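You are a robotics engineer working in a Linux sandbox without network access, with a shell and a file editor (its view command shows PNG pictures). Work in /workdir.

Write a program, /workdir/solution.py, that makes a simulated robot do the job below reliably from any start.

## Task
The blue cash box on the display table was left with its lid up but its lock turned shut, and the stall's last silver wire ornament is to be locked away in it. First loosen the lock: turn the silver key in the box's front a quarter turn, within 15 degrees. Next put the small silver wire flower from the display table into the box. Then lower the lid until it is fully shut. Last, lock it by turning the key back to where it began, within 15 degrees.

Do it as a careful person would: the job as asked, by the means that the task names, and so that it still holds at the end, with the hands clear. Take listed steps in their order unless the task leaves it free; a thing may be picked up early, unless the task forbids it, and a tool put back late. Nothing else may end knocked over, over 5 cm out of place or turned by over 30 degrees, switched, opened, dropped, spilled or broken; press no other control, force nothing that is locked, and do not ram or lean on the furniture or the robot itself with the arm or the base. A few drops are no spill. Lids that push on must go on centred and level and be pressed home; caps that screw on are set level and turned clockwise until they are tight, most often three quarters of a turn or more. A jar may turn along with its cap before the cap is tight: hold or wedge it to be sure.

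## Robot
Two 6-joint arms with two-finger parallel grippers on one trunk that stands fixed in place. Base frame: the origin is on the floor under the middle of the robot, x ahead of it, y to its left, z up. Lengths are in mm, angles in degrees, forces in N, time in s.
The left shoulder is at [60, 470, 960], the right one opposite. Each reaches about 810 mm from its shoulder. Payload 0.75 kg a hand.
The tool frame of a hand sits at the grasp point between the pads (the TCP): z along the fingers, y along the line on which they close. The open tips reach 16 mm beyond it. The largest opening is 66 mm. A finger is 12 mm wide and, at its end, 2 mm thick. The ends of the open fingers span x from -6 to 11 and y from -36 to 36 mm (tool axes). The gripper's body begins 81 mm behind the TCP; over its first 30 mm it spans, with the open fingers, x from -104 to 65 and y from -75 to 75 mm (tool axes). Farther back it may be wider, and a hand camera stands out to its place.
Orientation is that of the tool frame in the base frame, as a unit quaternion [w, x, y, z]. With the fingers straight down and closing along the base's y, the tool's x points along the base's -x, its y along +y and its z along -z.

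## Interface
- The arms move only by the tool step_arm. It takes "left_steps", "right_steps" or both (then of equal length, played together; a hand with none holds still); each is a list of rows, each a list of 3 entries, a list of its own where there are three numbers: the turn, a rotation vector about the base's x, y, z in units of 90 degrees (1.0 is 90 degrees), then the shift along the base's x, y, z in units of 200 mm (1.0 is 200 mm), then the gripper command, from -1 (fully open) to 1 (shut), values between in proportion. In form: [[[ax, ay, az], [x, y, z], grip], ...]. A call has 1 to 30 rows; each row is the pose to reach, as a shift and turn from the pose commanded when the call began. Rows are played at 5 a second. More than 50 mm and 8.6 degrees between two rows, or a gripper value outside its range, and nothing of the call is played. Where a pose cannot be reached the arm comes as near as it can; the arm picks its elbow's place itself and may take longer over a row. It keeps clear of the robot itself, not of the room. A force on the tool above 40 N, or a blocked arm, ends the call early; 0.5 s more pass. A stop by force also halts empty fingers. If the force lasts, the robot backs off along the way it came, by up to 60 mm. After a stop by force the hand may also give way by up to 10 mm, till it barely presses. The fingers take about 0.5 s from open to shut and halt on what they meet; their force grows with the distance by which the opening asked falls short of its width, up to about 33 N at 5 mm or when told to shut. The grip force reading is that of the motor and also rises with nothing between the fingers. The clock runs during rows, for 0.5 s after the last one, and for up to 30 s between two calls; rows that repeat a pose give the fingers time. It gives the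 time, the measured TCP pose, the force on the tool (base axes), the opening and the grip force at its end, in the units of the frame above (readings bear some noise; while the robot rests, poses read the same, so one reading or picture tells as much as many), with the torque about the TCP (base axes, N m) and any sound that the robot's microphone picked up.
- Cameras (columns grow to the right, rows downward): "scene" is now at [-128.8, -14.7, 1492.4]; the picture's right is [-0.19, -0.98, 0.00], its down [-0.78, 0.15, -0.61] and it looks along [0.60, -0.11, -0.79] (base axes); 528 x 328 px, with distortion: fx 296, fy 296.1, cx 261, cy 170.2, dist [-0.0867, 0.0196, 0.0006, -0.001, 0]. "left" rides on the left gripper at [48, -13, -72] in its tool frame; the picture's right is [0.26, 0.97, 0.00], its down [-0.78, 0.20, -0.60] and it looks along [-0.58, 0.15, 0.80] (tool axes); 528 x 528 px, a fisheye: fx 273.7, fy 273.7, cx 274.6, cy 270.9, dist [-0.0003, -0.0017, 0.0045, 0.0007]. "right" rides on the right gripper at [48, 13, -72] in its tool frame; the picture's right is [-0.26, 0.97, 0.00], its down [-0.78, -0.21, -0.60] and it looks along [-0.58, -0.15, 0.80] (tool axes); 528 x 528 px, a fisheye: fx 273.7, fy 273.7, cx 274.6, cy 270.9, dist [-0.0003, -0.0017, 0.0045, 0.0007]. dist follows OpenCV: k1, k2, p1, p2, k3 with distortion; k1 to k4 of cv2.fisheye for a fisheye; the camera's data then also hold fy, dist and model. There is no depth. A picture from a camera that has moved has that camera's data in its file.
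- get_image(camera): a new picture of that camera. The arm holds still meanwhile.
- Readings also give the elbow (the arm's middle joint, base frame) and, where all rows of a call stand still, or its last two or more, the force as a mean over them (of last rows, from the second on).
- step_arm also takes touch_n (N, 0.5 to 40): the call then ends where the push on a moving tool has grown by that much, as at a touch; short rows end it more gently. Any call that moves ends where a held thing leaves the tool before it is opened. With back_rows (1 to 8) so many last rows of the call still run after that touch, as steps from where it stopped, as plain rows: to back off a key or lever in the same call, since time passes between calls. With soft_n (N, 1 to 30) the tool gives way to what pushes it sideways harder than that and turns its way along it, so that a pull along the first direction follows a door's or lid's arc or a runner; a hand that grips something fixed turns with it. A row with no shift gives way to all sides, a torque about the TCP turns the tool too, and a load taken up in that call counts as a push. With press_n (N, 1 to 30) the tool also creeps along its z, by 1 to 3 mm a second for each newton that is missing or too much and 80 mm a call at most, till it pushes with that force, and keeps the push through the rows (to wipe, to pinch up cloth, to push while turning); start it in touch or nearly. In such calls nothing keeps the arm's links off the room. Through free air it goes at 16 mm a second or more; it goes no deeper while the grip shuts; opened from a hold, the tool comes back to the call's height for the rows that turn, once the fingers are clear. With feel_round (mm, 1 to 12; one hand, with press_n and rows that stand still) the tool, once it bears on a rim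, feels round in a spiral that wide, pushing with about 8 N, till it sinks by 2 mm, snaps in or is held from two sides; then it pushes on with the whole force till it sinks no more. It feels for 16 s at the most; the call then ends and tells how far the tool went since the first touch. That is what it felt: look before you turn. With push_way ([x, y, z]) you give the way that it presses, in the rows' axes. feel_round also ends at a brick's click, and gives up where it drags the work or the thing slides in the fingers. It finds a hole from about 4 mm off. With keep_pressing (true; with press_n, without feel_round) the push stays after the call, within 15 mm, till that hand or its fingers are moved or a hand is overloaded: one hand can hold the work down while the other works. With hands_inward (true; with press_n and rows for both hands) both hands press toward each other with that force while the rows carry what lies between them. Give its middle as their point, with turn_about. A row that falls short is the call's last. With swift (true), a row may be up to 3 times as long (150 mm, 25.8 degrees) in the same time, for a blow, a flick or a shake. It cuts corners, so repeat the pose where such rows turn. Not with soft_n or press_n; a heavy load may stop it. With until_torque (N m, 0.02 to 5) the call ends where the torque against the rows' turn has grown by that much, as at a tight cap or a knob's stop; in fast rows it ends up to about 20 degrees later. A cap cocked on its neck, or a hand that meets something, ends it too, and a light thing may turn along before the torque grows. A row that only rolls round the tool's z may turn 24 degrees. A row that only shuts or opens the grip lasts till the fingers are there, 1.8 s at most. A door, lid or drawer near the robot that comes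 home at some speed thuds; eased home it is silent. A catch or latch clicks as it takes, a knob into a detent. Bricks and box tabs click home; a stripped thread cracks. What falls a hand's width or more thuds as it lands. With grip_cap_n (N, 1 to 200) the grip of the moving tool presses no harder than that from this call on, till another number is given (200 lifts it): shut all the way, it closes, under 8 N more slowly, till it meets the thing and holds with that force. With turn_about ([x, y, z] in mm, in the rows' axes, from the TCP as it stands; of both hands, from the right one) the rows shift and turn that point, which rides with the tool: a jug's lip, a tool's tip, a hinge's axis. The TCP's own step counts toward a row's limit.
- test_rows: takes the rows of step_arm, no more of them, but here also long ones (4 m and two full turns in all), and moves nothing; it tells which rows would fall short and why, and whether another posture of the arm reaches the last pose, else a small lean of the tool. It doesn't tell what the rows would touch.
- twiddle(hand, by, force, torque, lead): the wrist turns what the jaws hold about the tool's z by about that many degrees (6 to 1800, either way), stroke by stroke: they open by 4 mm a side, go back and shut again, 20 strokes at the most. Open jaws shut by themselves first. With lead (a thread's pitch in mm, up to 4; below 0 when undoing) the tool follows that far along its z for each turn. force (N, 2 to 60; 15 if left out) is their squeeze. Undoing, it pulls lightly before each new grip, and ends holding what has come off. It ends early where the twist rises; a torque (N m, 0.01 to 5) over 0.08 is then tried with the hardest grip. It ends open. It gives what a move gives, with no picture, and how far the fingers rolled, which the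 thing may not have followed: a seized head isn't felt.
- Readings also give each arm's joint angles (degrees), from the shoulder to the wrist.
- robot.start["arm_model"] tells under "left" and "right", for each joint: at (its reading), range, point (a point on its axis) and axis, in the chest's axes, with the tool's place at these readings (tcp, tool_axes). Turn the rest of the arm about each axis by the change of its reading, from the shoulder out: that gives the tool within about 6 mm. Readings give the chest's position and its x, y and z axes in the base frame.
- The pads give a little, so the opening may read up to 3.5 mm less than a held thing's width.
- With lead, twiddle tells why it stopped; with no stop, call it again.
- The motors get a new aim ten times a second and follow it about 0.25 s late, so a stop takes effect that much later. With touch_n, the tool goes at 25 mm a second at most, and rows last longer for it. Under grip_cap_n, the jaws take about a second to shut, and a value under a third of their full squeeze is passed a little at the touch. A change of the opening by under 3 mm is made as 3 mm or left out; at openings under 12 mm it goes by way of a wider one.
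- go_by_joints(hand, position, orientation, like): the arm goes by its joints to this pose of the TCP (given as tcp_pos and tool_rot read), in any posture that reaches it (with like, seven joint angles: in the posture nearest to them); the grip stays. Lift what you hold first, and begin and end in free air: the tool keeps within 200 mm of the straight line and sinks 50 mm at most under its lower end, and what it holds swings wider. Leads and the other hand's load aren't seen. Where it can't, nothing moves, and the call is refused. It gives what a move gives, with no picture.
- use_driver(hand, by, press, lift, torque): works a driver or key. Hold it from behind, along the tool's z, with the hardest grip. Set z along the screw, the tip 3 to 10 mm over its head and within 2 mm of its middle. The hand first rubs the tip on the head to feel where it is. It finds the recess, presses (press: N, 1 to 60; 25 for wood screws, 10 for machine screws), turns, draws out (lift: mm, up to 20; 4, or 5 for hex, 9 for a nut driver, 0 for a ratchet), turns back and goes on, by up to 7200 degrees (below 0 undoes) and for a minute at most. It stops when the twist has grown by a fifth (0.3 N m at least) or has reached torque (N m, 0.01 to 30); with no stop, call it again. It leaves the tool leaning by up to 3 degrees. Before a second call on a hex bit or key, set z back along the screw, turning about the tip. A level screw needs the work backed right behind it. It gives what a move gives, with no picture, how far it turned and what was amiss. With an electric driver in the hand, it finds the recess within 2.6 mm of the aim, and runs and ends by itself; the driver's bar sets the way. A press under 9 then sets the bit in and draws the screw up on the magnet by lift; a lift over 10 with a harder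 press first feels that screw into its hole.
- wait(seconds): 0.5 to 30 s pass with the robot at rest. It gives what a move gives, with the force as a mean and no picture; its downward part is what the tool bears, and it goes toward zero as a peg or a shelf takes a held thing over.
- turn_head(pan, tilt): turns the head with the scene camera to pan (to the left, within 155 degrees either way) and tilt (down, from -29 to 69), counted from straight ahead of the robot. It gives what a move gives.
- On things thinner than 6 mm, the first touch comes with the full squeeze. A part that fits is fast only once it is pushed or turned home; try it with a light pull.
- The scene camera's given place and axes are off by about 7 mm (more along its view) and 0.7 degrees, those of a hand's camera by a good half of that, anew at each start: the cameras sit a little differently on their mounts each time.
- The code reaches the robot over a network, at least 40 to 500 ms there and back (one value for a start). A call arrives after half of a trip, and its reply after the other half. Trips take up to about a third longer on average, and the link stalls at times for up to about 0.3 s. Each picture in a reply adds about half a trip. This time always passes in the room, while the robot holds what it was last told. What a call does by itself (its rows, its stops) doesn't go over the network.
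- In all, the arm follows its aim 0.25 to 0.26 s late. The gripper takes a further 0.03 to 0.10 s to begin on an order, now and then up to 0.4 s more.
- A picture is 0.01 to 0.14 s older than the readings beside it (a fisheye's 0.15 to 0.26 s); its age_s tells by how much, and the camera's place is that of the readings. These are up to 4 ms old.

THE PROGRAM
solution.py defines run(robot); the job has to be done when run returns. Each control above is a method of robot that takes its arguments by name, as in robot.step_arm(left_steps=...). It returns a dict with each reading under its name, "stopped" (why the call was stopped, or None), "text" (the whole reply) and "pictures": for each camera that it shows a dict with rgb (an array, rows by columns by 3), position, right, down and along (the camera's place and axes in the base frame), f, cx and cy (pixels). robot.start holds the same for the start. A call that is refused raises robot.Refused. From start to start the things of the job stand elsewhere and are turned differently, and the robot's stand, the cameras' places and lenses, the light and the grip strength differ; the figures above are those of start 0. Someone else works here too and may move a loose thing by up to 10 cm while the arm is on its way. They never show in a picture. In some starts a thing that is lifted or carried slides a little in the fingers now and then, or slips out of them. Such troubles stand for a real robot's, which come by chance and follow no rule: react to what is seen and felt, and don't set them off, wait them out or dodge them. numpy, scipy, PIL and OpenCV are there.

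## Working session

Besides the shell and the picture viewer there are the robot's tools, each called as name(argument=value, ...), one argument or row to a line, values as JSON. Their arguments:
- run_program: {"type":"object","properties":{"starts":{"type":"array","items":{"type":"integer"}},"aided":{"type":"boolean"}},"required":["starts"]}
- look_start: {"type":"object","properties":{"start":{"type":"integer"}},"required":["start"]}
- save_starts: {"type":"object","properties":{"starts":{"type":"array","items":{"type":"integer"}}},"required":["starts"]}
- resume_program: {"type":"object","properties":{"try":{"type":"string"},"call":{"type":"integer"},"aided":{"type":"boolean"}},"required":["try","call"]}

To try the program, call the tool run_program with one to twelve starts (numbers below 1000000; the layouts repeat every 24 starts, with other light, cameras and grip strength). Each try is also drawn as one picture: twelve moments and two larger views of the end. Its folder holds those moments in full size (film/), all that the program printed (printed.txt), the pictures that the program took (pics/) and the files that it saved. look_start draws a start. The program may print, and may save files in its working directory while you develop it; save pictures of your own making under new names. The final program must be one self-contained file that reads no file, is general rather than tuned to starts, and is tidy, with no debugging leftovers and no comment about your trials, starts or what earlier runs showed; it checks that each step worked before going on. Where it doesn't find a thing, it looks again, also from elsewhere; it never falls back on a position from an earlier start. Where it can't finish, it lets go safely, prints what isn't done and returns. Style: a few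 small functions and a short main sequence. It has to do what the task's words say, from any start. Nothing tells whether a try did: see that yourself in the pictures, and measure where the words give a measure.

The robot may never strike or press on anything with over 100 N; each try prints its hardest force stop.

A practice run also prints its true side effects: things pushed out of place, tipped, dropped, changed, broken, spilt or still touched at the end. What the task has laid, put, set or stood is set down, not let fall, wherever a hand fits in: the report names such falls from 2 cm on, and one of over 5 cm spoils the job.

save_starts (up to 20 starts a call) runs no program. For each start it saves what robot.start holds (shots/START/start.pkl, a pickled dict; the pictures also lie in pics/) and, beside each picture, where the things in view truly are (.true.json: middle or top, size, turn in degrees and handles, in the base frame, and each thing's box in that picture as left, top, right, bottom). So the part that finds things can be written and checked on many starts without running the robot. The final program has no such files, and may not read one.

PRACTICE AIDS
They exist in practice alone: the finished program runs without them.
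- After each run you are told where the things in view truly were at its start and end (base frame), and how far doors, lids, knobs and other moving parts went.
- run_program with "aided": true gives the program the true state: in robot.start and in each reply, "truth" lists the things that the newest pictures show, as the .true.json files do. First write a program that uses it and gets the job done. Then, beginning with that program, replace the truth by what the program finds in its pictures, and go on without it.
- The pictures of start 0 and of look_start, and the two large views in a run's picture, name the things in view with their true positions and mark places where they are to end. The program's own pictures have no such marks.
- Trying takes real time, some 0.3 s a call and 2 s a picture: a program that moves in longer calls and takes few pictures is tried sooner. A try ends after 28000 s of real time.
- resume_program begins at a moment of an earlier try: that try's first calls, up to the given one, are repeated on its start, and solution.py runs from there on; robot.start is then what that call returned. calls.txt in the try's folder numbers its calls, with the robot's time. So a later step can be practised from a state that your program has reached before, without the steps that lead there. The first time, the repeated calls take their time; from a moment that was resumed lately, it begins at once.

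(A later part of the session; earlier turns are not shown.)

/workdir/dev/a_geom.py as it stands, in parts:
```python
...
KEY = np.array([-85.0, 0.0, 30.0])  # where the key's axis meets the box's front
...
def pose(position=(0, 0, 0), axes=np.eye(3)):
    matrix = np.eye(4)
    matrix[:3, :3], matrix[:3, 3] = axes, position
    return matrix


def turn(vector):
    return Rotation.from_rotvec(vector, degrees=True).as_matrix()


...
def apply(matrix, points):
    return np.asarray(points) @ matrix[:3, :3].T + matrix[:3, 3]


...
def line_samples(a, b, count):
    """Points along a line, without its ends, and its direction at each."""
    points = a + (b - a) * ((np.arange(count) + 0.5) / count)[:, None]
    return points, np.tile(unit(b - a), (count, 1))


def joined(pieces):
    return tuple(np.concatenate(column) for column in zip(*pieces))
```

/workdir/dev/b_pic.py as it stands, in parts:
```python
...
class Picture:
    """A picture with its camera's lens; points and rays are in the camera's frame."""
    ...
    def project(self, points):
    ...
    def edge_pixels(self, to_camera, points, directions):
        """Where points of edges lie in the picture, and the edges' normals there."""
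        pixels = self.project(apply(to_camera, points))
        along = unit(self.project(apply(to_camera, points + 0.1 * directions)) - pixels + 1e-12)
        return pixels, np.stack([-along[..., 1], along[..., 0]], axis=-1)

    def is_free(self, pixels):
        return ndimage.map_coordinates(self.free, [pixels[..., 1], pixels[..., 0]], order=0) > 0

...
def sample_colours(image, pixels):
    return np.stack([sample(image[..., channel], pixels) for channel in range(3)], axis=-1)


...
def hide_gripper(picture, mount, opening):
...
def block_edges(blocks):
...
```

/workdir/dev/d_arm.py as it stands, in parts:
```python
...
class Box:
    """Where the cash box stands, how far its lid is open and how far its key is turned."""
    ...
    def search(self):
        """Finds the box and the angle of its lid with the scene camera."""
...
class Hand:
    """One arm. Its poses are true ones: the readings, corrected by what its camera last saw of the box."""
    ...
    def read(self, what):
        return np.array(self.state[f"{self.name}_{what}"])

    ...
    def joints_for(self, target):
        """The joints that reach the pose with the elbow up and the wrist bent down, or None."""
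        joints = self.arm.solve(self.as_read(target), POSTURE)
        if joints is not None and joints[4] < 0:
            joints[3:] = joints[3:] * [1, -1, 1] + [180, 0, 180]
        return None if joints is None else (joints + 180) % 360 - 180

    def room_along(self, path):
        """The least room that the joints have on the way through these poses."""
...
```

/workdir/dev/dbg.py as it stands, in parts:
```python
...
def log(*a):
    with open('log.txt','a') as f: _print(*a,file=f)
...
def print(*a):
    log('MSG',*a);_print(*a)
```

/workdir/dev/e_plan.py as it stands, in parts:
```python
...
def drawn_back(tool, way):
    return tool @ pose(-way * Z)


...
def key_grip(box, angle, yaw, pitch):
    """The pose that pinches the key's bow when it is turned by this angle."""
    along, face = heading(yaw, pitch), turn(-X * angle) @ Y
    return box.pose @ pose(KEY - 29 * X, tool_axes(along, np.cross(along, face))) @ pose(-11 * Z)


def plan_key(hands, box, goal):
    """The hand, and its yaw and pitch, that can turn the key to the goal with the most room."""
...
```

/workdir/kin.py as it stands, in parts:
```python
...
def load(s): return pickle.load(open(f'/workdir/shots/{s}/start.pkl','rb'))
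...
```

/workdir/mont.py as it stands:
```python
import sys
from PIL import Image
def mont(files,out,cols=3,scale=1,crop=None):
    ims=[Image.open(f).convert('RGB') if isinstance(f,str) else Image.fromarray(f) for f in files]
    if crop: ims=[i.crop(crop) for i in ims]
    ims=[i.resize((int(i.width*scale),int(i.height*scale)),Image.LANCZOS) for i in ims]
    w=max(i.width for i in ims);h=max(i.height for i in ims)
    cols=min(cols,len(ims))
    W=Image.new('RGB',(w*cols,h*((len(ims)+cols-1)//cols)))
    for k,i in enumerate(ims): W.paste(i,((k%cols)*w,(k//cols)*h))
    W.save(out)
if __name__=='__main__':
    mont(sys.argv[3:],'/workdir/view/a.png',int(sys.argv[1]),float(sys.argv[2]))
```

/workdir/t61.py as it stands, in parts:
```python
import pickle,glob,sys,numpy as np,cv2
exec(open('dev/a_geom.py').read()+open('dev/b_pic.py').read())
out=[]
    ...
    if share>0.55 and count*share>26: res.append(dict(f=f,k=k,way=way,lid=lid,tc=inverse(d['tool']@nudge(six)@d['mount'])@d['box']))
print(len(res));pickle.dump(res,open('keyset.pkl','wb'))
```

```bash
cd /workdir && cat > t62.py <<'E'
import pickle,glob,sys,numpy as np,cv2
exec(open('dev/a_geom.py').read()+open('dev/b_pic.py').read())
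from mont import mont
S=pickle.load(open('keyset.pkl','rb'))
BOW_LOW,BOW_HIGH=np.array([-35.,-1.3,-11]),np.array([-13.,1.3,11])
ims=[]
sel=[s for s in S if 30<s['way']<90]
rng=np.random.default_rng(1);mid=[s for s in sel if 10<s['k']<80]
sel=[sel[i] for i in rng.choice(len(sel),8)]+mid[::4][:4]
for s in sel:
    d=pickle.load(open(s['f'],'rb'));p=Picture(d['pic']);tc=s['tc'];r=50;z=3.6
    c=p.project(apply(tc,KEY-20*X)).astype(int)
    im=np.pad(d['pic']['rgb'],((r,r),(r,r),(0,0)))[c[1]:c[1]+2*r,c[0]:c[0]+2*r]
    im=cv2.resize(im,None,fx=z,fy=z,interpolation=cv2.INTER_CUBIC)
    pts=block_edges([(pose(KEY,turn(-X*s['k'])),BOW_LOW,BOW_HIGH)])[0]
    for q in (p.project(apply(tc,pts))-c+r+.5)*z-.5: cv2.circle(im,tuple(np.rint(q).astype(int)),1,(255,0,0),-1)
    cv2.putText(im,f"{s['f'][5:-4]} {s['k']}",(3,15),0,0.5,(255,0,0),1);ims.append(im)
mont(ims,'view/a.png',4,1)
E
python3 t62.py
```

```text
(no output)
```

View /workdir/view/a.png

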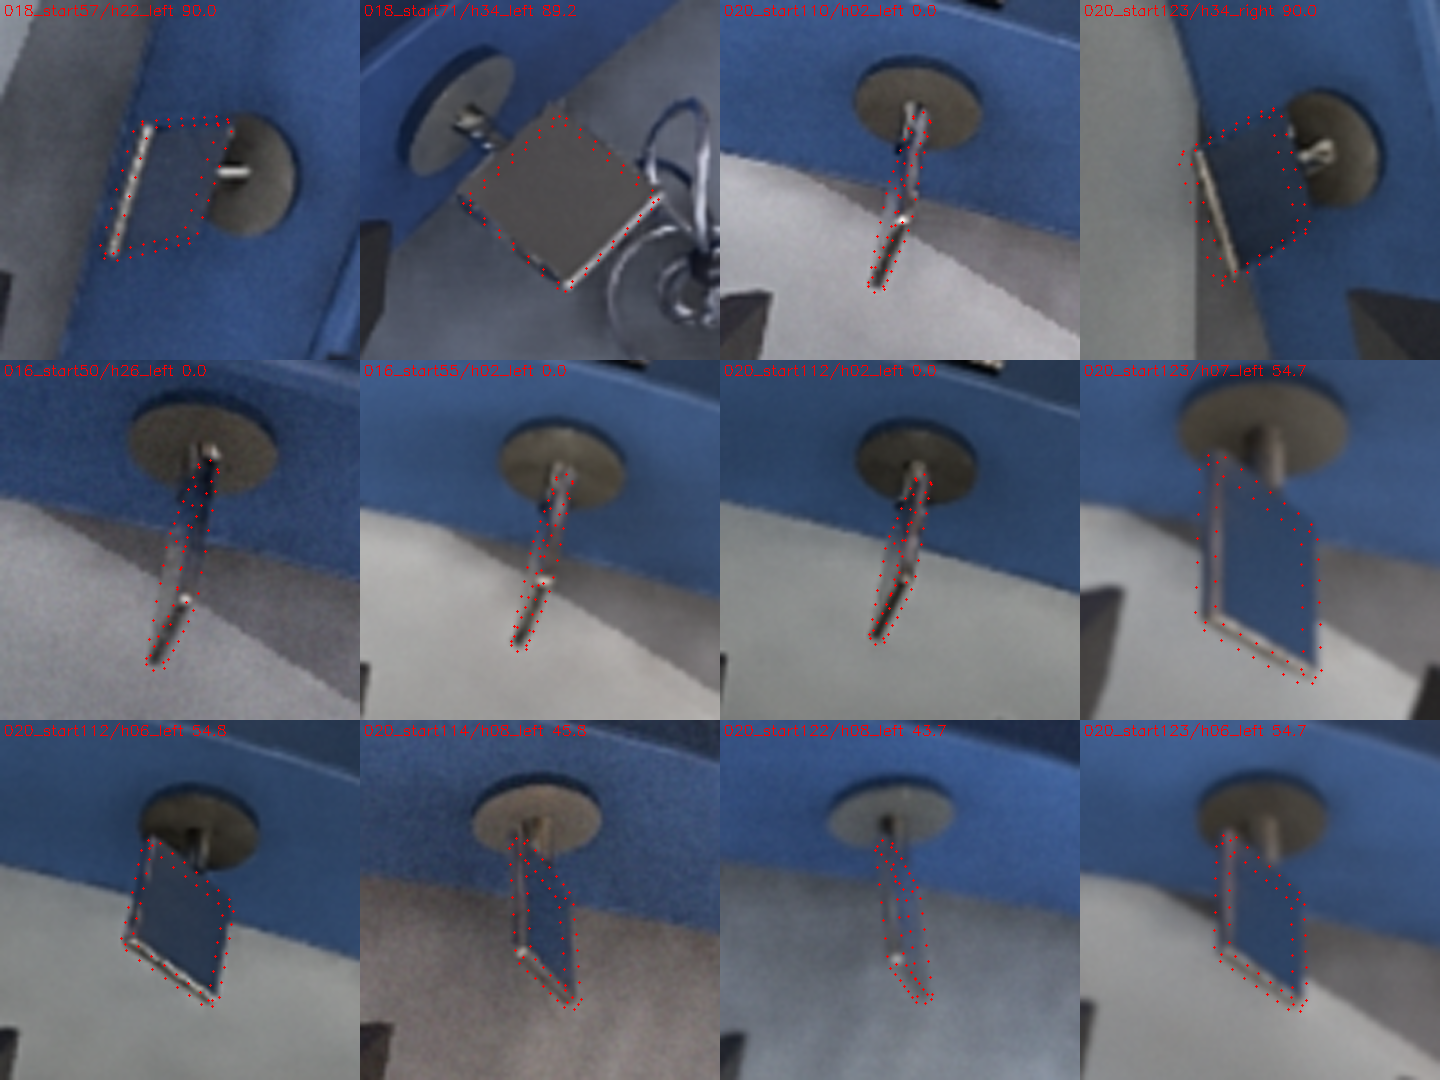

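```bash
cd /workdir && cat > t63.py <<'E'
import pickle,glob,sys,numpy as np,cv2
exec(open('dev/a_geom.py').read()+open('dev/b_pic.py').read())
S=pickle.load(open('keyset.pkl','rb'))
BOW = np.array([[-13.0, 0, -11], [-35, 0, -11], [-35, 0, 11], [-13, 0, 11]])
def key_scores(picture,to_camera,angles,mode):
    points, directions = joined([line_samples(a, b, 12) for a, b in zip(BOW, BOW[1:])]+[line_samples(BOW[1],BOW[2],12)]*mode[0])
    shifts = np.mgrid[-4:5, -4:5].reshape(2, -1).T
    light=np.log(picture.smooth+20)
    out=[]
    for angle in angles:
        pixels, normals = picture.edge_pixels(to_camera @ pose(KEY, turn(-X * angle)), points, directions)
        px=pixels+shifts[:,None]*mode[3]
        c=[sample_colours(light,px+w*normals) for w in(-mode[1],0,mode[1])]
        e=np.maximum(np.linalg.norm(c[0]-c[1],axis=2),np.linalg.norm(c[2]-c[1],axis=2))
        e=np.minimum(e,mode[2])*picture.is_free(px)
        out.append(e.mean(axis=1).max())
    return np.array(out)
modes=[(1,2,0.5,1),(1,2,0.25,1),(2,2,0.5,1),(0,2,0.5,1),(1,3,0.5,1),(1,2,0.5,0.6),(1,2,1,1)]
angles=np.arange(-15,106,3);R=[]
for s in S:
    if s['way']>120: continue
    d=pickle.load(open(s['f'],'rb'));p=Picture(d['pic']);hide_gripper(p,d['mount'],d['opening'])
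    R.append([s['way'],s['k']]+[angles[key_scores(p,s['tc'],angles,m).argmax()]-s['k'] for m in modes]);
    if abs(R[-1][2])>10: print(s['f'],np.round(R[-1]))
R=np.array(R)
for lo,hi in((0,20),(20,60),(60,90),(90,121)):
    m=(R[:,0]>=lo)&(R[:,0]<hi);print(lo,hi,m.sum(),'med',np.median(abs(R[m,2:]),axis=0).round(1),'>8',(abs(R[m,2:])>8).sum(axis=0),'>15',(abs(R[m,2:])>15).sum(axis=0))
E
time python3 t63.py
```

```text
runs/016_start53/h24_left.pkl [ 49.  90. -12. -12. -12. -12. -12. -12. -12.]
runs/016_start71/h04_right.pkl [ 77.   0. -12.  -9. -12. -12. -12. -12. -12.]
runs/016_start71/h05_right.pkl [ 36.   0. -12. -12. -12. -12.  -6. -12. -12.]
runs/016_start71/h06_right.pkl [  7.   0. -12. -12. -12. -15.  -6. -12. -15.]
runs/017_start48/h26_right.pkl [  35.   90. -105. -102. -105. -102. -102. -105. -102.]
runs/017_start48/h27_right.pkl [   8.   90. -102.   -6. -102.   -6. -102. -102. -102.]
runs/017_start52/h18_left.pkl [ 98.  90. -12. -24. -12.  -9. -21.   0.  -3.]
runs/018_start114/h22_right.pkl [   6.   90.  -96.   -3.  -96.   -3. -102.  -99.  -99.]
runs/018_start60/h18_left.pkl [ 95.  90. -26.   6. -26. -26. -18. -24. -26.]
runs/018_start60/h22_left.pkl [  7.  90. -12.   6. -12.  -8.  -6. -12. -12.]
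runs/018_start71/h05_right.pkl [ 34.   0. -12. -12. -12. -12. -12. -12. -12.]
runs/018_start71/h06_right.pkl [  6.   0. -15. -15. -15. -15. -15. -15. -15.]
runs/018_start71/h41_left.pkl [  41.   90. -105. -105. -105. -105. -105. -105. -105.]
runs/019_start114/h20_left.pkl [114.  90. -15. -15. -15. -15. -15.  -3. -15.]
runs/019_start116/h14_left.pkl [ 112.   90. -105. -105. -105. -105. -105. -105. -105.]
runs/019_start116/h15_left.pkl [103.  90.  15.  15.  15.  15.   3.   3.  15.]
runs/019_start116/h20_left.pkl [104.  90. -15.  -9. -15. -87. -18.   0. -12.]
runs/019_start121/h06_left.pkl [77.  0. 15. 15. 15. 15. 15. 15. 15.]
runs/019_start121/h18_left.pkl [115.  89. -29. -29. -29. -29. -29. -20. -29.]
runs/019_start121/h24_left.pkl [112.  90. -14. -14. -14. -14. -14.  -6. -14.]
runs/019_start123/h14_left.pkl [ 113.   90. -105. -105. -105. -105. -105. -105. -105.]
runs/019_start124/h17_left.pkl [118.  90. -27. -27. -27. -27. -27. -15. -27.]
runs/019_start124/h18_left.pkl [105.  90. -18. -18. -18. -18. -18. -15. -18.]
runs/019_start124/h23_left.pkl [106.  90. -15. -18. -15. -15. -15. -12.   0.]
runs/019_start128/h14_left.pkl [113.  90. -27. -18. -18. -27. -18.   3.  -9.]
runs/019_start128/h15_left.pkl [102.  90. -15.  -3. -15. -15.  -3. -12. -15.]
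runs/019_start128/h20_left.pkl [ 115.   90.  -15.  -15.  -15. -102.  -12.    3.  -15.]
runs/019_start129/h15_left.pkl [102.  89. -14. -14. -14. -14. -14.  -2. -14.]
runs/019_start129/h20_left.pkl [109.  90. -12. -12. -12.  -8.  -8.  -2.  -6.]
runs/019_start43/h21_left.pkl [101.  89.  13.  13.  13.  13.  13.  10.  13.]
runs/019_start43/h24_left.pkl [113.  89. -11. -11. -11. -11. -11. -11. -11.]
runs/019_start43/h28_left.pkl [114.  89. -20. -23. -20. -20. -20. -23. -20.]
runs/019_start53/h23_left.pkl [ 113.   89. -104. -104. -104. -104. -104. -104. -104.]
runs/019_start53/h27_left.pkl [ 113.   89. -104. -104. -104. -104. -104. -104. -104.]
runs/019_start53/h33_left.pkl [109.  89. -14. -20. -20. -14. -17. -11.  -2.]
runs/019_start57/h20_left.pkl [108.  90. -18. -12. -18. -12. -12.  -3. -18.]
runs/020_start110/h11_right.pkl [  8.  82. -34. -28. -34. -34. -16. -31. -31.]
runs/020_start110/h27_right.pkl [  9.  89. -11. -11.  -8. -11.  -8.  -2.  -5.]
runs/020_start112/h24_left.pkl [ 106.   89. -104. -104. -104. -104. -104. -104. -104.]
runs/020_start112/h27_left.pkl [ 106.   89. -104. -104. -104. -104. -104. -104. -104.]
runs/020_start112/h32_left.pkl [108.  90. -21. -21. -21. -21. -12.  -6. -21.]
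runs/020_start122/h05_left.pkl [37.  0. 12.  0. 12.  0.  3. -3. 12.]
runs/020_start122/h08_left.pkl [ 77.  44. -11. -11. -11. -11.  -2. -11. -11.]
runs/020_start122/h09_left.pkl [ 37.  44. -11. -11. -11. -11. -17.   1. -11.]
runs/020_start122/h60_left.pkl [  70.   90. -105. -105. -105. -105. -105. -105. -105.]
runs/020_start122/h74_left.pkl [117.  90. -21. -24. -21.  -3. -24.  -3.  -3.]
runs/020_start123/h24_left.pkl [ 105.   90. -105. -105. -105. -105. -105. -105. -105.]
runs/020_start124/h24_left.pkl [107.  89.  13.   7.  13.  13.   7.  -2.  -8.]
runs/020_start124/h32_left.pkl [110.  90. -18. -24. -14. -18. -24.  -2.  -6.]
runs/020_start124/h38_left.pkl [ 76.  56. -11.   1. -11. -11. -17. -11.   1.]
0 20 99 med [3. 3. 3. 3. 3. 3. 3.] >8 [12 10 12 12 13  8 12] >15 [3 1 5 1 3 3 5]
20 60 126 med [3.  3.  3.  3.  2.9 3.  0.6] >8 [12 16 14 14 18 10 12] >15 [2 2 3 2 3 3 2]
60 90 114 med [3.  3.2 3.  3.  3.  3.  0.3] >8 [14 26 15 20 15 16  8] >15 [1 2 2 4 3 2 2]
90 121 72 med [7.2 9.  8.2 8.3 8.5 5.3 5.5] >8 [36 39 37 37 40 23 32] >15 [17 19 17 19 19 11 15]
real	3m10.893s
user	3m9.189s
sys	0m0.483s
```

```bash
cd /workdir && cat > t64.py <<'E'
import glob,re,numpy as np
rows=[]
for f in sorted(glob.glob('runs/01[6-9]*/log.txt')+glob.glob('runs/02*/log.txt')):
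    L=open(f).read().replace('np.float64','').replace('np.int64','').split('\n')
    for i,l in enumerate(L):
        if "'grip_cap_n': 15}" in l:
            pk=[x for x in L[:i] if 'plan_key' in x][-1]
            t0=[x for x in L[:i] if 'TRUTH' in x and 'sh box' in x];t1=[x for x in L[i:] if 'TRUTH' in x and 'sh box' in x]
            if not t0: continue
            g=lambda x:np.array(eval(x.split('TRUTH')[1])['sh box'][0][:2]+[eval(x.split('TRUTH')[1])['sh box'][1]])
            k=lambda x:eval(x.split('TRUTH')[1]).get('ox key')
            ws=[];n=0
            for x in L[i:]:
                if "'grip_cap_n': 200" in x: break
                m=re.search(r' w ([\d.]+)',x)
                if m: ws.append(float(m.group(1)))
            rows.append((pk.split('plan_key')[1].split(') (')[0],k(t0[-1]),f[5:-8],(g(t1[0])-g(t0[-1])) if t1 else None,k(t1[0]) if t1 else None,ws))
for r in sorted(rows,key=lambda r:(r[0],str(r[1]))):
    if "(0, 39" not in r[0] or r[3] is not None and abs(r[3]).max()>3: print(*r)
print(len(rows))
E
python3 t64.py | sed 's/\.0\b//g'
```

```text
 ('left', (-16, 39) [0] 018_start60 [ 1. -3.  1.] [89.2] [4, 7.9, 8.2, 8.9]
 ('left', (-16, 39) [0] 019_start114 [0. 0. 0.] [90] [4.2, 10.5, 11.8, 12.2, 12.2]
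 ('left', (-16, 39) [0] 019_start123 [0. 0. 0.] [90] [4.2, 10.2, 11.1, 11.6, 12.2]
 ('left', (-16, 39) [0] 020_start123 [0. 0. 0.] [54.7] [4.4, 8.8]
 ('left', (-16, 39) [54.7] 020_start123 [0. 0. 0.] [90] [4.2, 10.2, 10.9, 11.1, 11.6]
 ('left', (-16, 39) [89.5] 019_start121 None None [10.6, 2.2, 2.9, 3.8, 4.9]
 ('left', (-16, 39) [90] 019_start114 None None [10.8, 2.2, 3, 4.2, 5.5]
 ('left', (-24, 39) [0] 017_start48 [ 0. -1.  0.] [89.2] [5.4, 9.7, 10.4, 11.1]
 ('left', (-24, 39) [0] 019_start124 [-2.  2. -1.] [89.9] [5.8, 9.7, 10.3, 10.8, 11.5]
 ('left', (-24, 39) [0] 020_start114 [ 0.  2. -1.] [45.8] [5.5, 5.5]
 ('left', (-24, 39) [42.4] 020_start114 None None [9, 3.8, 4.8, 5.8, 7]
 ('left', (-24, 39) [45.8] 020_start114 [-1.  0.  0.] [90] [5.5, 10.2, 11.5, 12.5, 13.2]
 ('left', (-24, 39) [89.5] 018_start60 None None [9.6, 3.3, 4.3, 5, 6.3]
 ('left', (-24, 39) [90] 020_start114 [0. 0. 0.] [42.4] [10, 4]
 ('left', (-32, 39) [0] 017_start71 [ 1. -2.  1.] [89] [7, 10.3, 11.3, 12.1]
 ('left', (-32, 39) [0] 020_start122 [ 1. -1.  0.] [43.7] [6.5, 4.9]
 ('left', (-32, 39) [36.1] 020_start122 None None [8, 5.3, 6.1, 7.2, 8.4]
 ('left', (-32, 39) [43.7] 020_start122 [-1.  1.  0.] [90] [6.5, 9.1, 10.3, 10.6, 10.6]
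 ('left', (-32, 39) [90] 020_start122 [0. 0. 0.] [36.1] [8.4, 2.3]
 ('left', (-8, 39) [0] 019_start116 [-1.  1.  0.] [90] [3.1, 10.9, 11.3, 11.8, 11.5]
 ('left', (-8, 39) [0] 019_start121 [ 3. -7.  3.] [88.9] [2.9, 9.7, 9.8, 9.7, 9.1]
 ('left', (-8, 39) [90] 019_start116 None None [10.7, 3.6, 2.3, 2.5, 3.6]
 ('right', (-8, 39) [89.7] 017_start48 None None [5.8, 2.7, 2.4, 2.6, 3.1]
 ('right', (0, 39) [90] 020_start123 [ 4.  3. -1.] [29.8] [9.9, 5.3]
 ('right', (32, 39) [81.6] 020_start110 [0. 0. 0.] [89.9] [21]
 ('right', (32, 39) [89.2] 020_start110 [6. 4. 0.] [90] [12.6, 12, 10.8, 10.2, 10.5, 11.4, 12.3, 10.5]
 ('right', (32, 39) [89.8] 020_start110 [9. 7. 0.] [89.2] [10.8, 0, 0, 0, 0, 0, 0, 0]
 ('right', (32, 39) [89.9] 020_start110 [7. 2. 1.] [90] [12.6, 12.9, 12, 11.4, 11.7, 12.9, 10.8, 11.4]
 ('right', (32, 39) [90] 020_start110 [8. 6. 0.] [89.8] [11.1, 10.2, 0, 0, 0, 0, 0, 0]
 ('right', (32, 39) [90] 020_start110 None None [12.9, 12.6, 11.7, 11.1, 11.4, 12.3, 13.5, 9.9]
 ('right', (8, 39) [0] 018_start71 [0. 0. 0.] [89.3] [3.2, 10.1, 9.7, 8.8, 8.6]
78
```

```bash
cd /workdir && sed -n 1,30p t51.py && cat dev/tl.py && ls shots | head -50 | tr '\n' ' '
```

```text
for f in ('a_geom','b_pic','c_find','d_arm','e_plan','tl'): exec(open(f'/workdir/dev/{f}.py').read())
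from kin import load
np.set_printoptions(precision=0)
class R: pass
cases=[('109',6,9,(547.9,-113.1),90,(-32,42),46),('53',6,9,(618.2,-51.9),113,(16,48),46),('43',6,9,(556.5,-112.9),90,(-26,48),46),('54',6,9,(613.3,-178),79,(-32,42),46),('71',8,11,(618.8,-105.7),-109,(28,56),6),('43',6,9,(556.5,-112.9),-26,(-26,48),6)]
out=[]
P=lambda q:(int(250-q[1]*.8),int(720-q[0]*.8))
for (s,c,n,sp,yaw,way,op) in cases:
    r=R();r.start=load(int(s)%24)
    cl,spot,bp=pickle.load(open(f'runs/018_start{s}/clutter{c:02d}.pkl','rb'))
    h=pickle.load(open(glob.glob(f'runs/018_start{s}/h{n:02d}*')[0],'rb'))
    box=Box(r);box.pose=bp;box.front=min(bp[0,3],641)-45
    L,Rr=Hand(r,'left',box),Hand(r,'right',box)
    Rr.shift,Rr.lean=(h['tool']-h['reading'])[:3,3],h['tool'][:3,:3]@h['reading'][:3,:3].T
    Rr.state={**r.start,'right_gripper_width':op}
    ob=np.vstack([cl,box.edges()])
    rest=flower_at_rest(np.array([*sp,740.]),yaw,0);grip=flower_grip(rest,*way)
    rest=flower_at_rest(np.array([*sp,740.]),way[0]+(90 if op>20 else 0),0)
    t=time.time();print(s,'gap',plan_release(Rr,box,grip,rest)[1],round(time.time()-t,1))
    im=np.full((400,540,3),255,np.uint8);out.append(im);[cv2.circle(im,P(q),1,(0,int(min(255,max(0,q[2]-740)*1.5)),200),-1) for q in ob[np.argsort(ob[:,2])]];cv2.circle(im,P(sp),16,(255,0,0),1);cv2.putText(im,s,(5,20),0,.7,(0,0,0))
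    for tk,col in ((Rr,(0,160,0)),(L,(200,0,200))):
        t=time.time();m=plan_aside(Rr,tk,box,grip,rest,ob);t=time.time()-t
        if m is None: print('   ',tk.name,None,round(t,1));continue
        r2=m@rest;w=plan_pick(tk,r2,ob);q=spot_under(r2)
        tk2=Hand(r,tk.name,box);tk2.state={**r.start,tk.name+'_gripper_width':6}
        print('   ',tk.name,q,round(bearing_of(m[:3,0])),np.array(w),'across',round(across(r2,w[0])),'merit',round(hold_merit(tk,r2,ob,*w),1),'gap',plan_release(tk2,box,flower_grip(r2,*w[:2]),r2)[1],round(t,1))
        cv2.circle(im,P(q),16,col,1);cv2.line(im,P(q-25*r2[:3,0]),P(q+25*r2[:3,0]),col,2)
mont(out,'view/a.png',3,1)
import pickle,glob,sys,time
sys.path.insert(0,'/workdir')
from mont import mont
from PIL import Image,ImageDraw
import numpy as np
np.set_printoptions(precision=2,suppress=True,linewidth=200)
def toolT(d,h):
    w,x,y,z=d[h+'_tool_rot'];return pose(d[h+'_tcp_pos'],Rotation.from_quat([x,y,z,w]).as_matrix())
def boxT(b): return pose([b['centre'][0],b['centre'][1],740],turn(Z*(b['yaw']+90)))
def show(pic,pts=(),S=1,crop=None,mask=False,lines=(),col=(255,0,0),gamma=1):
    a=pic.rgb.copy()
    if gamma!=1: a=255*(a/255)**gamma
    if mask: a[pic.free==0]*=[1,.6,.6]
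    im=Image.fromarray(a.astype(np.uint8));im=im.resize((im.width*S,im.height*S),Image.BICUBIC);D=ImageDraw.Draw(im)
    for u,v in (np.array(pts).reshape(-1,2)+.5)*S-.5: D.ellipse([u-1,v-1,u+1,v+1],fill=col)
    for L in lines: D.line([tuple(x) for x in (np.array(L)+.5)*S-.5],fill=(255,255,0))
    if crop: im=im.crop([c*S for c in crop])
    return np.array(im)
0 1 10 11 12 13 14 15 16 17 18 19 2 20 21 22 23 24 25 26 27 3 4 5 6 7 8 9 
```

```bash
cd /workdir && cat > t65.py <<'E'
for f in ('a_geom','b_pic','c_find','d_arm','e_plan','tl'): exec(open(f'/workdir/dev/{f}.py').read())
from kin import load
class R: pass
r=R();r.start=load(110%24)
box=Box(r);L,Rr=Hand(r,'left',box),Hand(r,'right',box)
np.set_printoptions(precision=0)
def room(hand,yaw,pitch,goal):
    grip, rolls = key_grip(box, box.key, yaw, pitch), np.linspace(90 - goal, goal + (22 if goal else -22), 3)
    return hand.room_along([drawn_back(grip, 80)] + [grip @ pose(axes=turn(Z * (box.key - to))) for to in rolls])
box.pose=pose([647,38,740],turn(Z*31));box.key=90
for h in(L,Rr):
    for p in(33,39,45,51): print(h.name,p,np.array([room(h,y,p,0) for y in range(-48,41,8)]))
print(np.arange(-48,41,8))
for b in (5,15,25,35,45):
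    print('bearing',b)
    for x in range(560,721,20):
        s=''
        for y in range(-20,221,30):
            box.pose=pose([x,y,740],turn(Z*b))
            try: w=plan_key([L,Rr],box,0);s+=f' {w[0].name[0]}{w[1]:4d}/{w[2]}'
            except Failure: s+='     -   '
        print(x,s)
E
time python3 t65.py
```

```text
left 33 [  8.   5.  -1. -14. -inf -inf -inf -inf -inf -inf -inf -inf]
left 39 [  8.   5.  -1. -inf -inf -inf -inf -inf -inf -inf -inf -inf]
left 45 [  7.   4.  -3. -inf -inf -inf -inf -inf -inf -inf -inf -inf]
left 51 [  5.   1.  -9. -inf -inf -inf -inf -inf -inf -inf -inf -inf]
right 33 [-8.  2.  7. 11. 10.  6.  3.  1.  1.  3.  7. 10.]
right 39 [-7. -2. -1. -0.  0.  1.  1. -3. -3.  1.  5. 10.]
right 45 [ -12.  -10. -111. -108. -104.  -96.  -82.  -50.   -1.    2.    6.   10.]
right 51 [ -inf -104. -101.  -95.  -88.  -77.  -61.  -38.  -13.    6.    9.   13.]
[-48 -40 -32 -24 -16  -8   0   8  16  24  32  40]
bearing 5
560  r   0/39 l   0/39 l   0/39 l   0/39 l   0/39 l   0/39 l   0/39 l   0/39 l   0/39
580  r   0/39 l   0/39 l   0/39 l   0/39 l   0/39 l   0/39 l   0/39 l   0/39 l   0/39
600  r   0/39 l   0/39 l   0/39 l   0/39 l   0/39 l   0/39 l   0/39 l   0/39 l   0/39
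620  r   0/39 l  -8/39 l   0/39 l   0/39 l   0/39 l   0/39 l   0/39 l   0/39 l   0/39
640  r   8/39 l  -8/39 l   0/39 l   0/39 l   0/39 l   0/39 l   0/39 l   0/39 l   0/39
660  l -24/39 l -16/39 l   0/39 l   0/39 l   0/39 l   0/39 l   0/39 l   0/39 l   0/39
680  l -24/39 l -16/39 l  -8/39 l   0/39 l   0/39 l   0/39 l   0/39 l   0/39 l   0/39
700  l -32/39 l -24/39 l -16/39 l  -8/39 l   0/39 l   0/39 l   0/39 l   0/39 l   0/39
720      -    l -24/39 l -16/39 l  -8/39 l   0/39 l   0/39 l   0/39 l   0/39 l   0/39
bearing 15
560  r   0/39 r   0/39 r   0/39 l   0/39 l   0/39 l   0/39 l   0/39 l   0/39 l   0/39
580  r   0/39 r   0/39 r   0/39 l   0/39 l   0/39 l   0/39 l   0/39 l   0/39 l   0/39
600  r   0/39 r   0/39 l  -8/39 l   0/39 l   0/39 l   0/39 l   0/39 l   0/39 l   0/39
620  r   0/39 r   0/39 l -16/39 l   0/39 l   0/39 l   0/39 l   0/39 l   0/39 l   0/39
640  r   0/39 r   0/39 l -16/39 l  -8/39 l   0/39 l   0/39 l   0/39 l   0/39 l   0/39
660  r   0/39 l -32/39 l -24/39 l  -8/39 l   0/39 l   0/39 l   0/39 l   0/39 l   0/39
680  r   0/39 l -32/39 l -24/39 l -16/39 l  -8/39 l   0/39 l   0/39 l   0/39 l   0/39
700  r  32/45 l -32/39 l -32/39 l -24/39 l  -8/39 l   0/39 l   0/39 l   0/39 l   0/39
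720  r  32/45     -    l -32/39 l -24/39 l -16/39 l  -8/39 l   0/39 l   0/39 l   0/39
bearing 25
560  r  -8/39 r  -8/39 r   0/39 r   0/39 l   0/39 l   0/39 l   0/39 l   0/39 l   0/39
580  r  -8/39 r  -8/39 r  -8/39 r   0/39 l   0/39 l   0/39 l   0/39 l   0/39 l   0/39
600  r  -8/39 r  -8/39 r  -8/39 l -16/39 l  -8/39 l   0/39 l   0/39 l   0/39 l   0/39
620  r  -8/39 r  -8/39 r   0/39 l -24/39 l  -8/39 l   0/39 l   0/39 l   0/39 l   0/39
640  r -16/39 r  -8/39 r   0/39 l -24/39 l -16/39 l  -8/39 l   0/39 l   0/39 l   0/39
660  r -16/39 r   0/39 l -32/39 l -32/39 l -16/39 l  -8/39 l   0/39 l   0/39 l   0/39
680  r  -8/39 r  32/39 r  32/39 l -32/39 l -24/39 l -16/39 l  -8/39 l   0/39 l   0/39
700  r  32/39 r  32/39 r  32/45 l -32/39 l -32/39 l -24/39 l  -8/39 l   0/39 l   0/39
720  r  32/39 r  32/39 r  32/39     -    l -32/39 l -24/39 l -16/39 l  -8/39 l   0/39
bearing 35
560  r -16/39 r -16/39 r -16/39 r -16/39 l -16/39 l  -8/39 l   0/39 l   0/39 l   0/39
580  r -16/39 r -16/39 r -16/39 r -16/39 l -24/39 l  -8/39 l   0/39 l   0/39 l   0/39
600  r -24/39 r -24/39 r -16/39 r  -8/39 l -24/39 l -16/39 l  -8/39 l   0/39 l   0/39
620  r -24/39 r -24/39 r -16/39 l -32/39 l -32/39 l -16/39 l  -8/39 l   0/39 l   0/39
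640  r -24/39 r -24/39 r  -8/39 r  32/39 l -32/39 l -24/39 l -16/39 l  -8/39 l   0/39
660  r -24/39 r  32/39 r  32/39 r  32/39 l -32/39 l -24/39 l -16/39 l  -8/39 l   0/39
680  r  32/39 r  32/39 r  32/39 r  24/45 r  24/39 l -32/39 l -24/39 l -16/39 l  -8/39
700  r  32/39 r  32/39 r  24/39 r  24/39     -    l -32/39 l -32/39 l -24/39 l -16/39
720  r  24/39 r  24/39 r  16/45 r  16/39     -    l -32/39 l -32/39 l -24/39 l -16/39
bearing 45
560  r   0/39 r  24/39 r -24/39 r -24/39 r -24/39 l -24/39 l -16/39 l  -8/39 l   0/39
580  r  24/39 r  24/39 r  24/39 r -24/39 r  32/39 l -32/39 l -16/39 l  -8/39 l   0/39
600  r  24/39 r  24/39 r  24/39 r  32/39 r  32/39 l -32/39 l -24/39 l -16/39 l  -8/39
620  r  24/39 r  24/39 r  24/39 r  24/39 r  24/39 r  24/39 l -24/39 l -16/39 l  -8/39
640  r  16/39 r  24/39 r  24/39 r  24/39 r  24/39 r  16/39 l -32/39 l -24/39 l -16/39
660  r  16/39 r  24/39 r  24/39 r  24/39 r  16/39 r  16/39 l -32/39 l -24/39 l -16/39
680  r  16/39 r  16/39 r  16/39 r  16/39 r   8/39     -    l -32/39 l -32/39 l -24/39
700  r  16/39 r  16/39 r  16/39 r   8/39     -        -        -    l -32/39 l -32/39
720  r  16/39 r   8/39 r   8/39     -        -        -        -    l -32/39 l -32/39
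real	1m8.730s
user	1m8.640s
sys	0m0.084s
```

```bash
cd /workdir && cat > t66.py <<'E'
exec(open('t65.py').read().split('box.pose=pose')[0])
print(Rr.arm.low,Rr.arm.high)
for bp in (pose([647,38,740],turn(Z*31)),pose([690,30,740],turn(Z*28))):
  box.pose=bp;box.key=90
  for y in range(-24,33,8):
    g=key_grip(box,90,y,39)
    print(y,*[Rr.joints_for(t) for t in (drawn_back(g,80),g,g@pose(axes=turn(Z*112)))])
E
python3 t66.py
```

```text
[-175. -104.    2. -175. -105. -175.] [175.  70. 178. 175. 126. 175.]
-24 [  58.   45.   81.  -70.   40. -168.] [  53.   59.   64.  -67.   37. -175.] [ 53.  59.  64. -67.  37. -63.]
-16 [  55.   42.   88.  -78.   31. -166.] [  51.   56.   70.  -73.   28. -175.] [ 51.  56.  70. -73.  28. -63.]
-8 [  52.   39.   93.  -89.   22. -162.] [  49.   54.   74.  -80.   20. -174.] [ 49.  54.  74. -80.  20. -62.]
0 [  48.   37.   97. -106.   14. -153.] [  46.   53.   77.  -90.   12. -171.] [ 46.  53.  77. -89.  12. -59.]
8 [  44.   37.   98. -145.    7. -122.] [  44.   52.   79. -113.    4. -154.] [  44.   52.   79. -112.    4.  -43.]
16 [ 40.  37.  98. 137.   8. -52.] [ 41.  52.  79. 107.   5. -21.] [ 41.  52.  79. 107.   5.  91.]
24 [ 36.  38.  96. 103.  15. -25.] [39. 53. 77. 88. 13. -8.] [ 39.  53.  77.  88.  13. 103.]
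32 [ 33.  39.  93.  87.  23. -17.] [36. 54. 74. 79. 21. -6.] [ 36.  54.  74.  79.  21. 106.]
-24 [  55.   50.   70.  -64.   42. -175.] [ 50.  65.  50. -59.  41. 175.] [ 50.  65.  50. -59.  41. -73.]
-16 [  52.   46.   78.  -70.   32. -175.] [ 48.  62.  58. -62.  31. 173.] [ 48.  62.  58. -63.  31. -75.]
-8 [  49.   43.   84.  -78.   23. -174.] [ 46.  59.  63. -65.  22. 170.] [ 46.  59.  63. -65.  22. -77.]
0 [  46.   42.   88.  -88.   14. -171.] [ 44.  57.  67. -64.  14. 164.] [ 44.  57.  67. -65.  14. -84.]
8 [  42.   41.   90. -110.    5. -156.] [ 41.  57.  68. -46.   6. 139.] [  41.   57.   68.  -47.    6. -108.]
16 [ 38.  41.  90. 111.   5. -25.] [39. 57. 68. 44.  6. 43.] [ 39.  57.  68.  45.   6. 154.]
24 [35. 41. 88. 88. 14. -9.] [37. 57. 67. 64. 13. 16.] [ 37.  57.  67.  65.  13. 128.]
32 [31. 43. 85. 78. 23. -6.] [34. 59. 63. 65. 22. 10.] [ 34.  59.  63.  65.  22. 121.]
```

```bash
cd /workdir && cat > t67.py <<'E'
import pickle,glob,sys,numpy as np,cv2
exec(open('dev/a_geom.py').read()+open('dev/b_pic.py').read())
S=pickle.load(open('keyset.pkl','rb'))
def scores(picture,to_camera,angles,thick,w,cap,sh,inner):
    BOW=np.array([[-13.0, 0, -11], [-35, 0, -11], [-35, 0, 11], [-13, 0, 11],[-13,0,-11]])[:4+inner]
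    points, directions = joined([line_samples(a+y*Y, b+y*Y, 10) for a, b in zip(BOW, BOW[1:]) for y in thick])
    shifts = np.mgrid[-3:4, -3:4].reshape(2, -1).T*sh
    light=picture.light
    out=[]
    for angle in angles:
        pixels, normals = picture.edge_pixels(to_camera @ pose(KEY, turn(-X * angle)), points, directions)
        px=pixels+shifts[:,None]
        e=np.linalg.norm(sample_colours(light,px+w*normals)-sample_colours(light,px-w*normals),axis=2)
        e=np.minimum(e,cap)*picture.is_free(px)
        out.append(e.mean(axis=1).max())
    return np.array(out)
T=(-1.2,1.2)
modes=[(T,1,.3,1,0),(T,1,.15,1,0),(T,1,.3,.67,0),(T,1,.3,1,1),(T,1,.6,1,1),((0,),1.5,.3,1,1),(T,1,.15,1,1),(T,1,.3,.67,1)]
angles=np.arange(-6,97,4);R=[]
for s in S:
    if not 20<s['way']<90: continue
    d=pickle.load(open(s['f'],'rb'))
    if d['opening']>32: continue
    p=Picture(d['pic']);hide_gripper(p,d['mount'],d['opening']);p.light=np.log(p.smooth+20)
    R.append([s['way'],s['k']]+[angles[scores(p,s['tc'],angles,*m).argmax()]-s['k'] for m in modes]);
    if abs(np.array(R[-1][2:])).max()>12: print(s['f'],np.round(R[-1]))
R=np.array(R)
for lo,hi in((20,60),(60,90)):
    m=(R[:,0]>=lo)&(R[:,0]<hi);print(lo,hi,m.sum(),'med',np.median(abs(R[m,2:]),axis=0).round(1),'>8',(abs(R[m,2:])>8).sum(axis=0),'>15',(abs(R[m,2:])>15).sum(axis=0))
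E
time python3 t67.py
```

```text
runs/016_start52/h06_left.pkl [77.  0.  2.  2.  2.  2. 22.  2. -2.  2.]
runs/016_start52/h07_left.pkl [37.  0. -2.  2.  2. -2. 18.  2. -2. -2.]
runs/017_start48/h26_right.pkl [ 35.  90. -96. -96. -96. -96. -52. -96. -96. -96.]
runs/018_start60/h02_left.pkl [74.  0.  2.  2.  2.  2. 22.  2.  2.  2.]
runs/019_start114/h06_left.pkl [36.  0.  2.  2.  2.  2. 18.  2.  2.  2.]
runs/019_start121/h06_left.pkl [77.  0.  2.  2.  2. 14. 14. 14.  2. 14.]
runs/019_start121/h07_left.pkl [36.  0.  2.  2. -2.  2. 14. -6.  2. 14.]
runs/020_start110/h10_right.pkl [ 37.  82. -24. -28. -24.  -8.  -4.  -8.  -8.  -8.]
runs/020_start114/h41_left.pkl [36. 42. -0. 16. -0. 12. 12. 12. 12. -0.]
runs/020_start122/h04_left.pkl [76.  0.  2.  2.  2. -6. 30.  2. -2. -2.]
runs/020_start122/h08_left.pkl [ 77.  44. -10. -10. -10. -10. -14. -10. -10. -10.]
runs/020_start122/h09_left.pkl [ 37.  44.  -2.  -2.  -2. -14. -14. -14.  -2. -14.]
runs/020_start122/h76_left.pkl [ 78.  90.  -8.   0.  -4.  -4. -32.   0.   0.  -4.]
runs/020_start122/h77_left.pkl [ 37.  90.  -4.   0.  -4.  -4. -28.   0.  -4.   0.]
runs/020_start122/h80_left.pkl [76. 36. 18. 18.  2. 18. 18. 18. 18. 10.]
runs/020_start124/h39_left.pkl [ 34.  56.  -6.  -2.  -2.  -6.  -6. -14.  -2.  -6.]
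20 60 105 med [2.  2.  2.  2.  2.  3.4 2.  2. ] >8 [ 2  3  2  4 10  4  2  3] >15 [2 3 2 1 4 1 1 1]
60 90 110 med [2.  2.  2.  2.  2.  3.4 2.  2. ] >8 [2 2 1 3 8 6 2 3] >15 [1 1 0 1 5 1 1 0]
real	0m46.627s
user	0m46.337s
sys	0m0.296s
```

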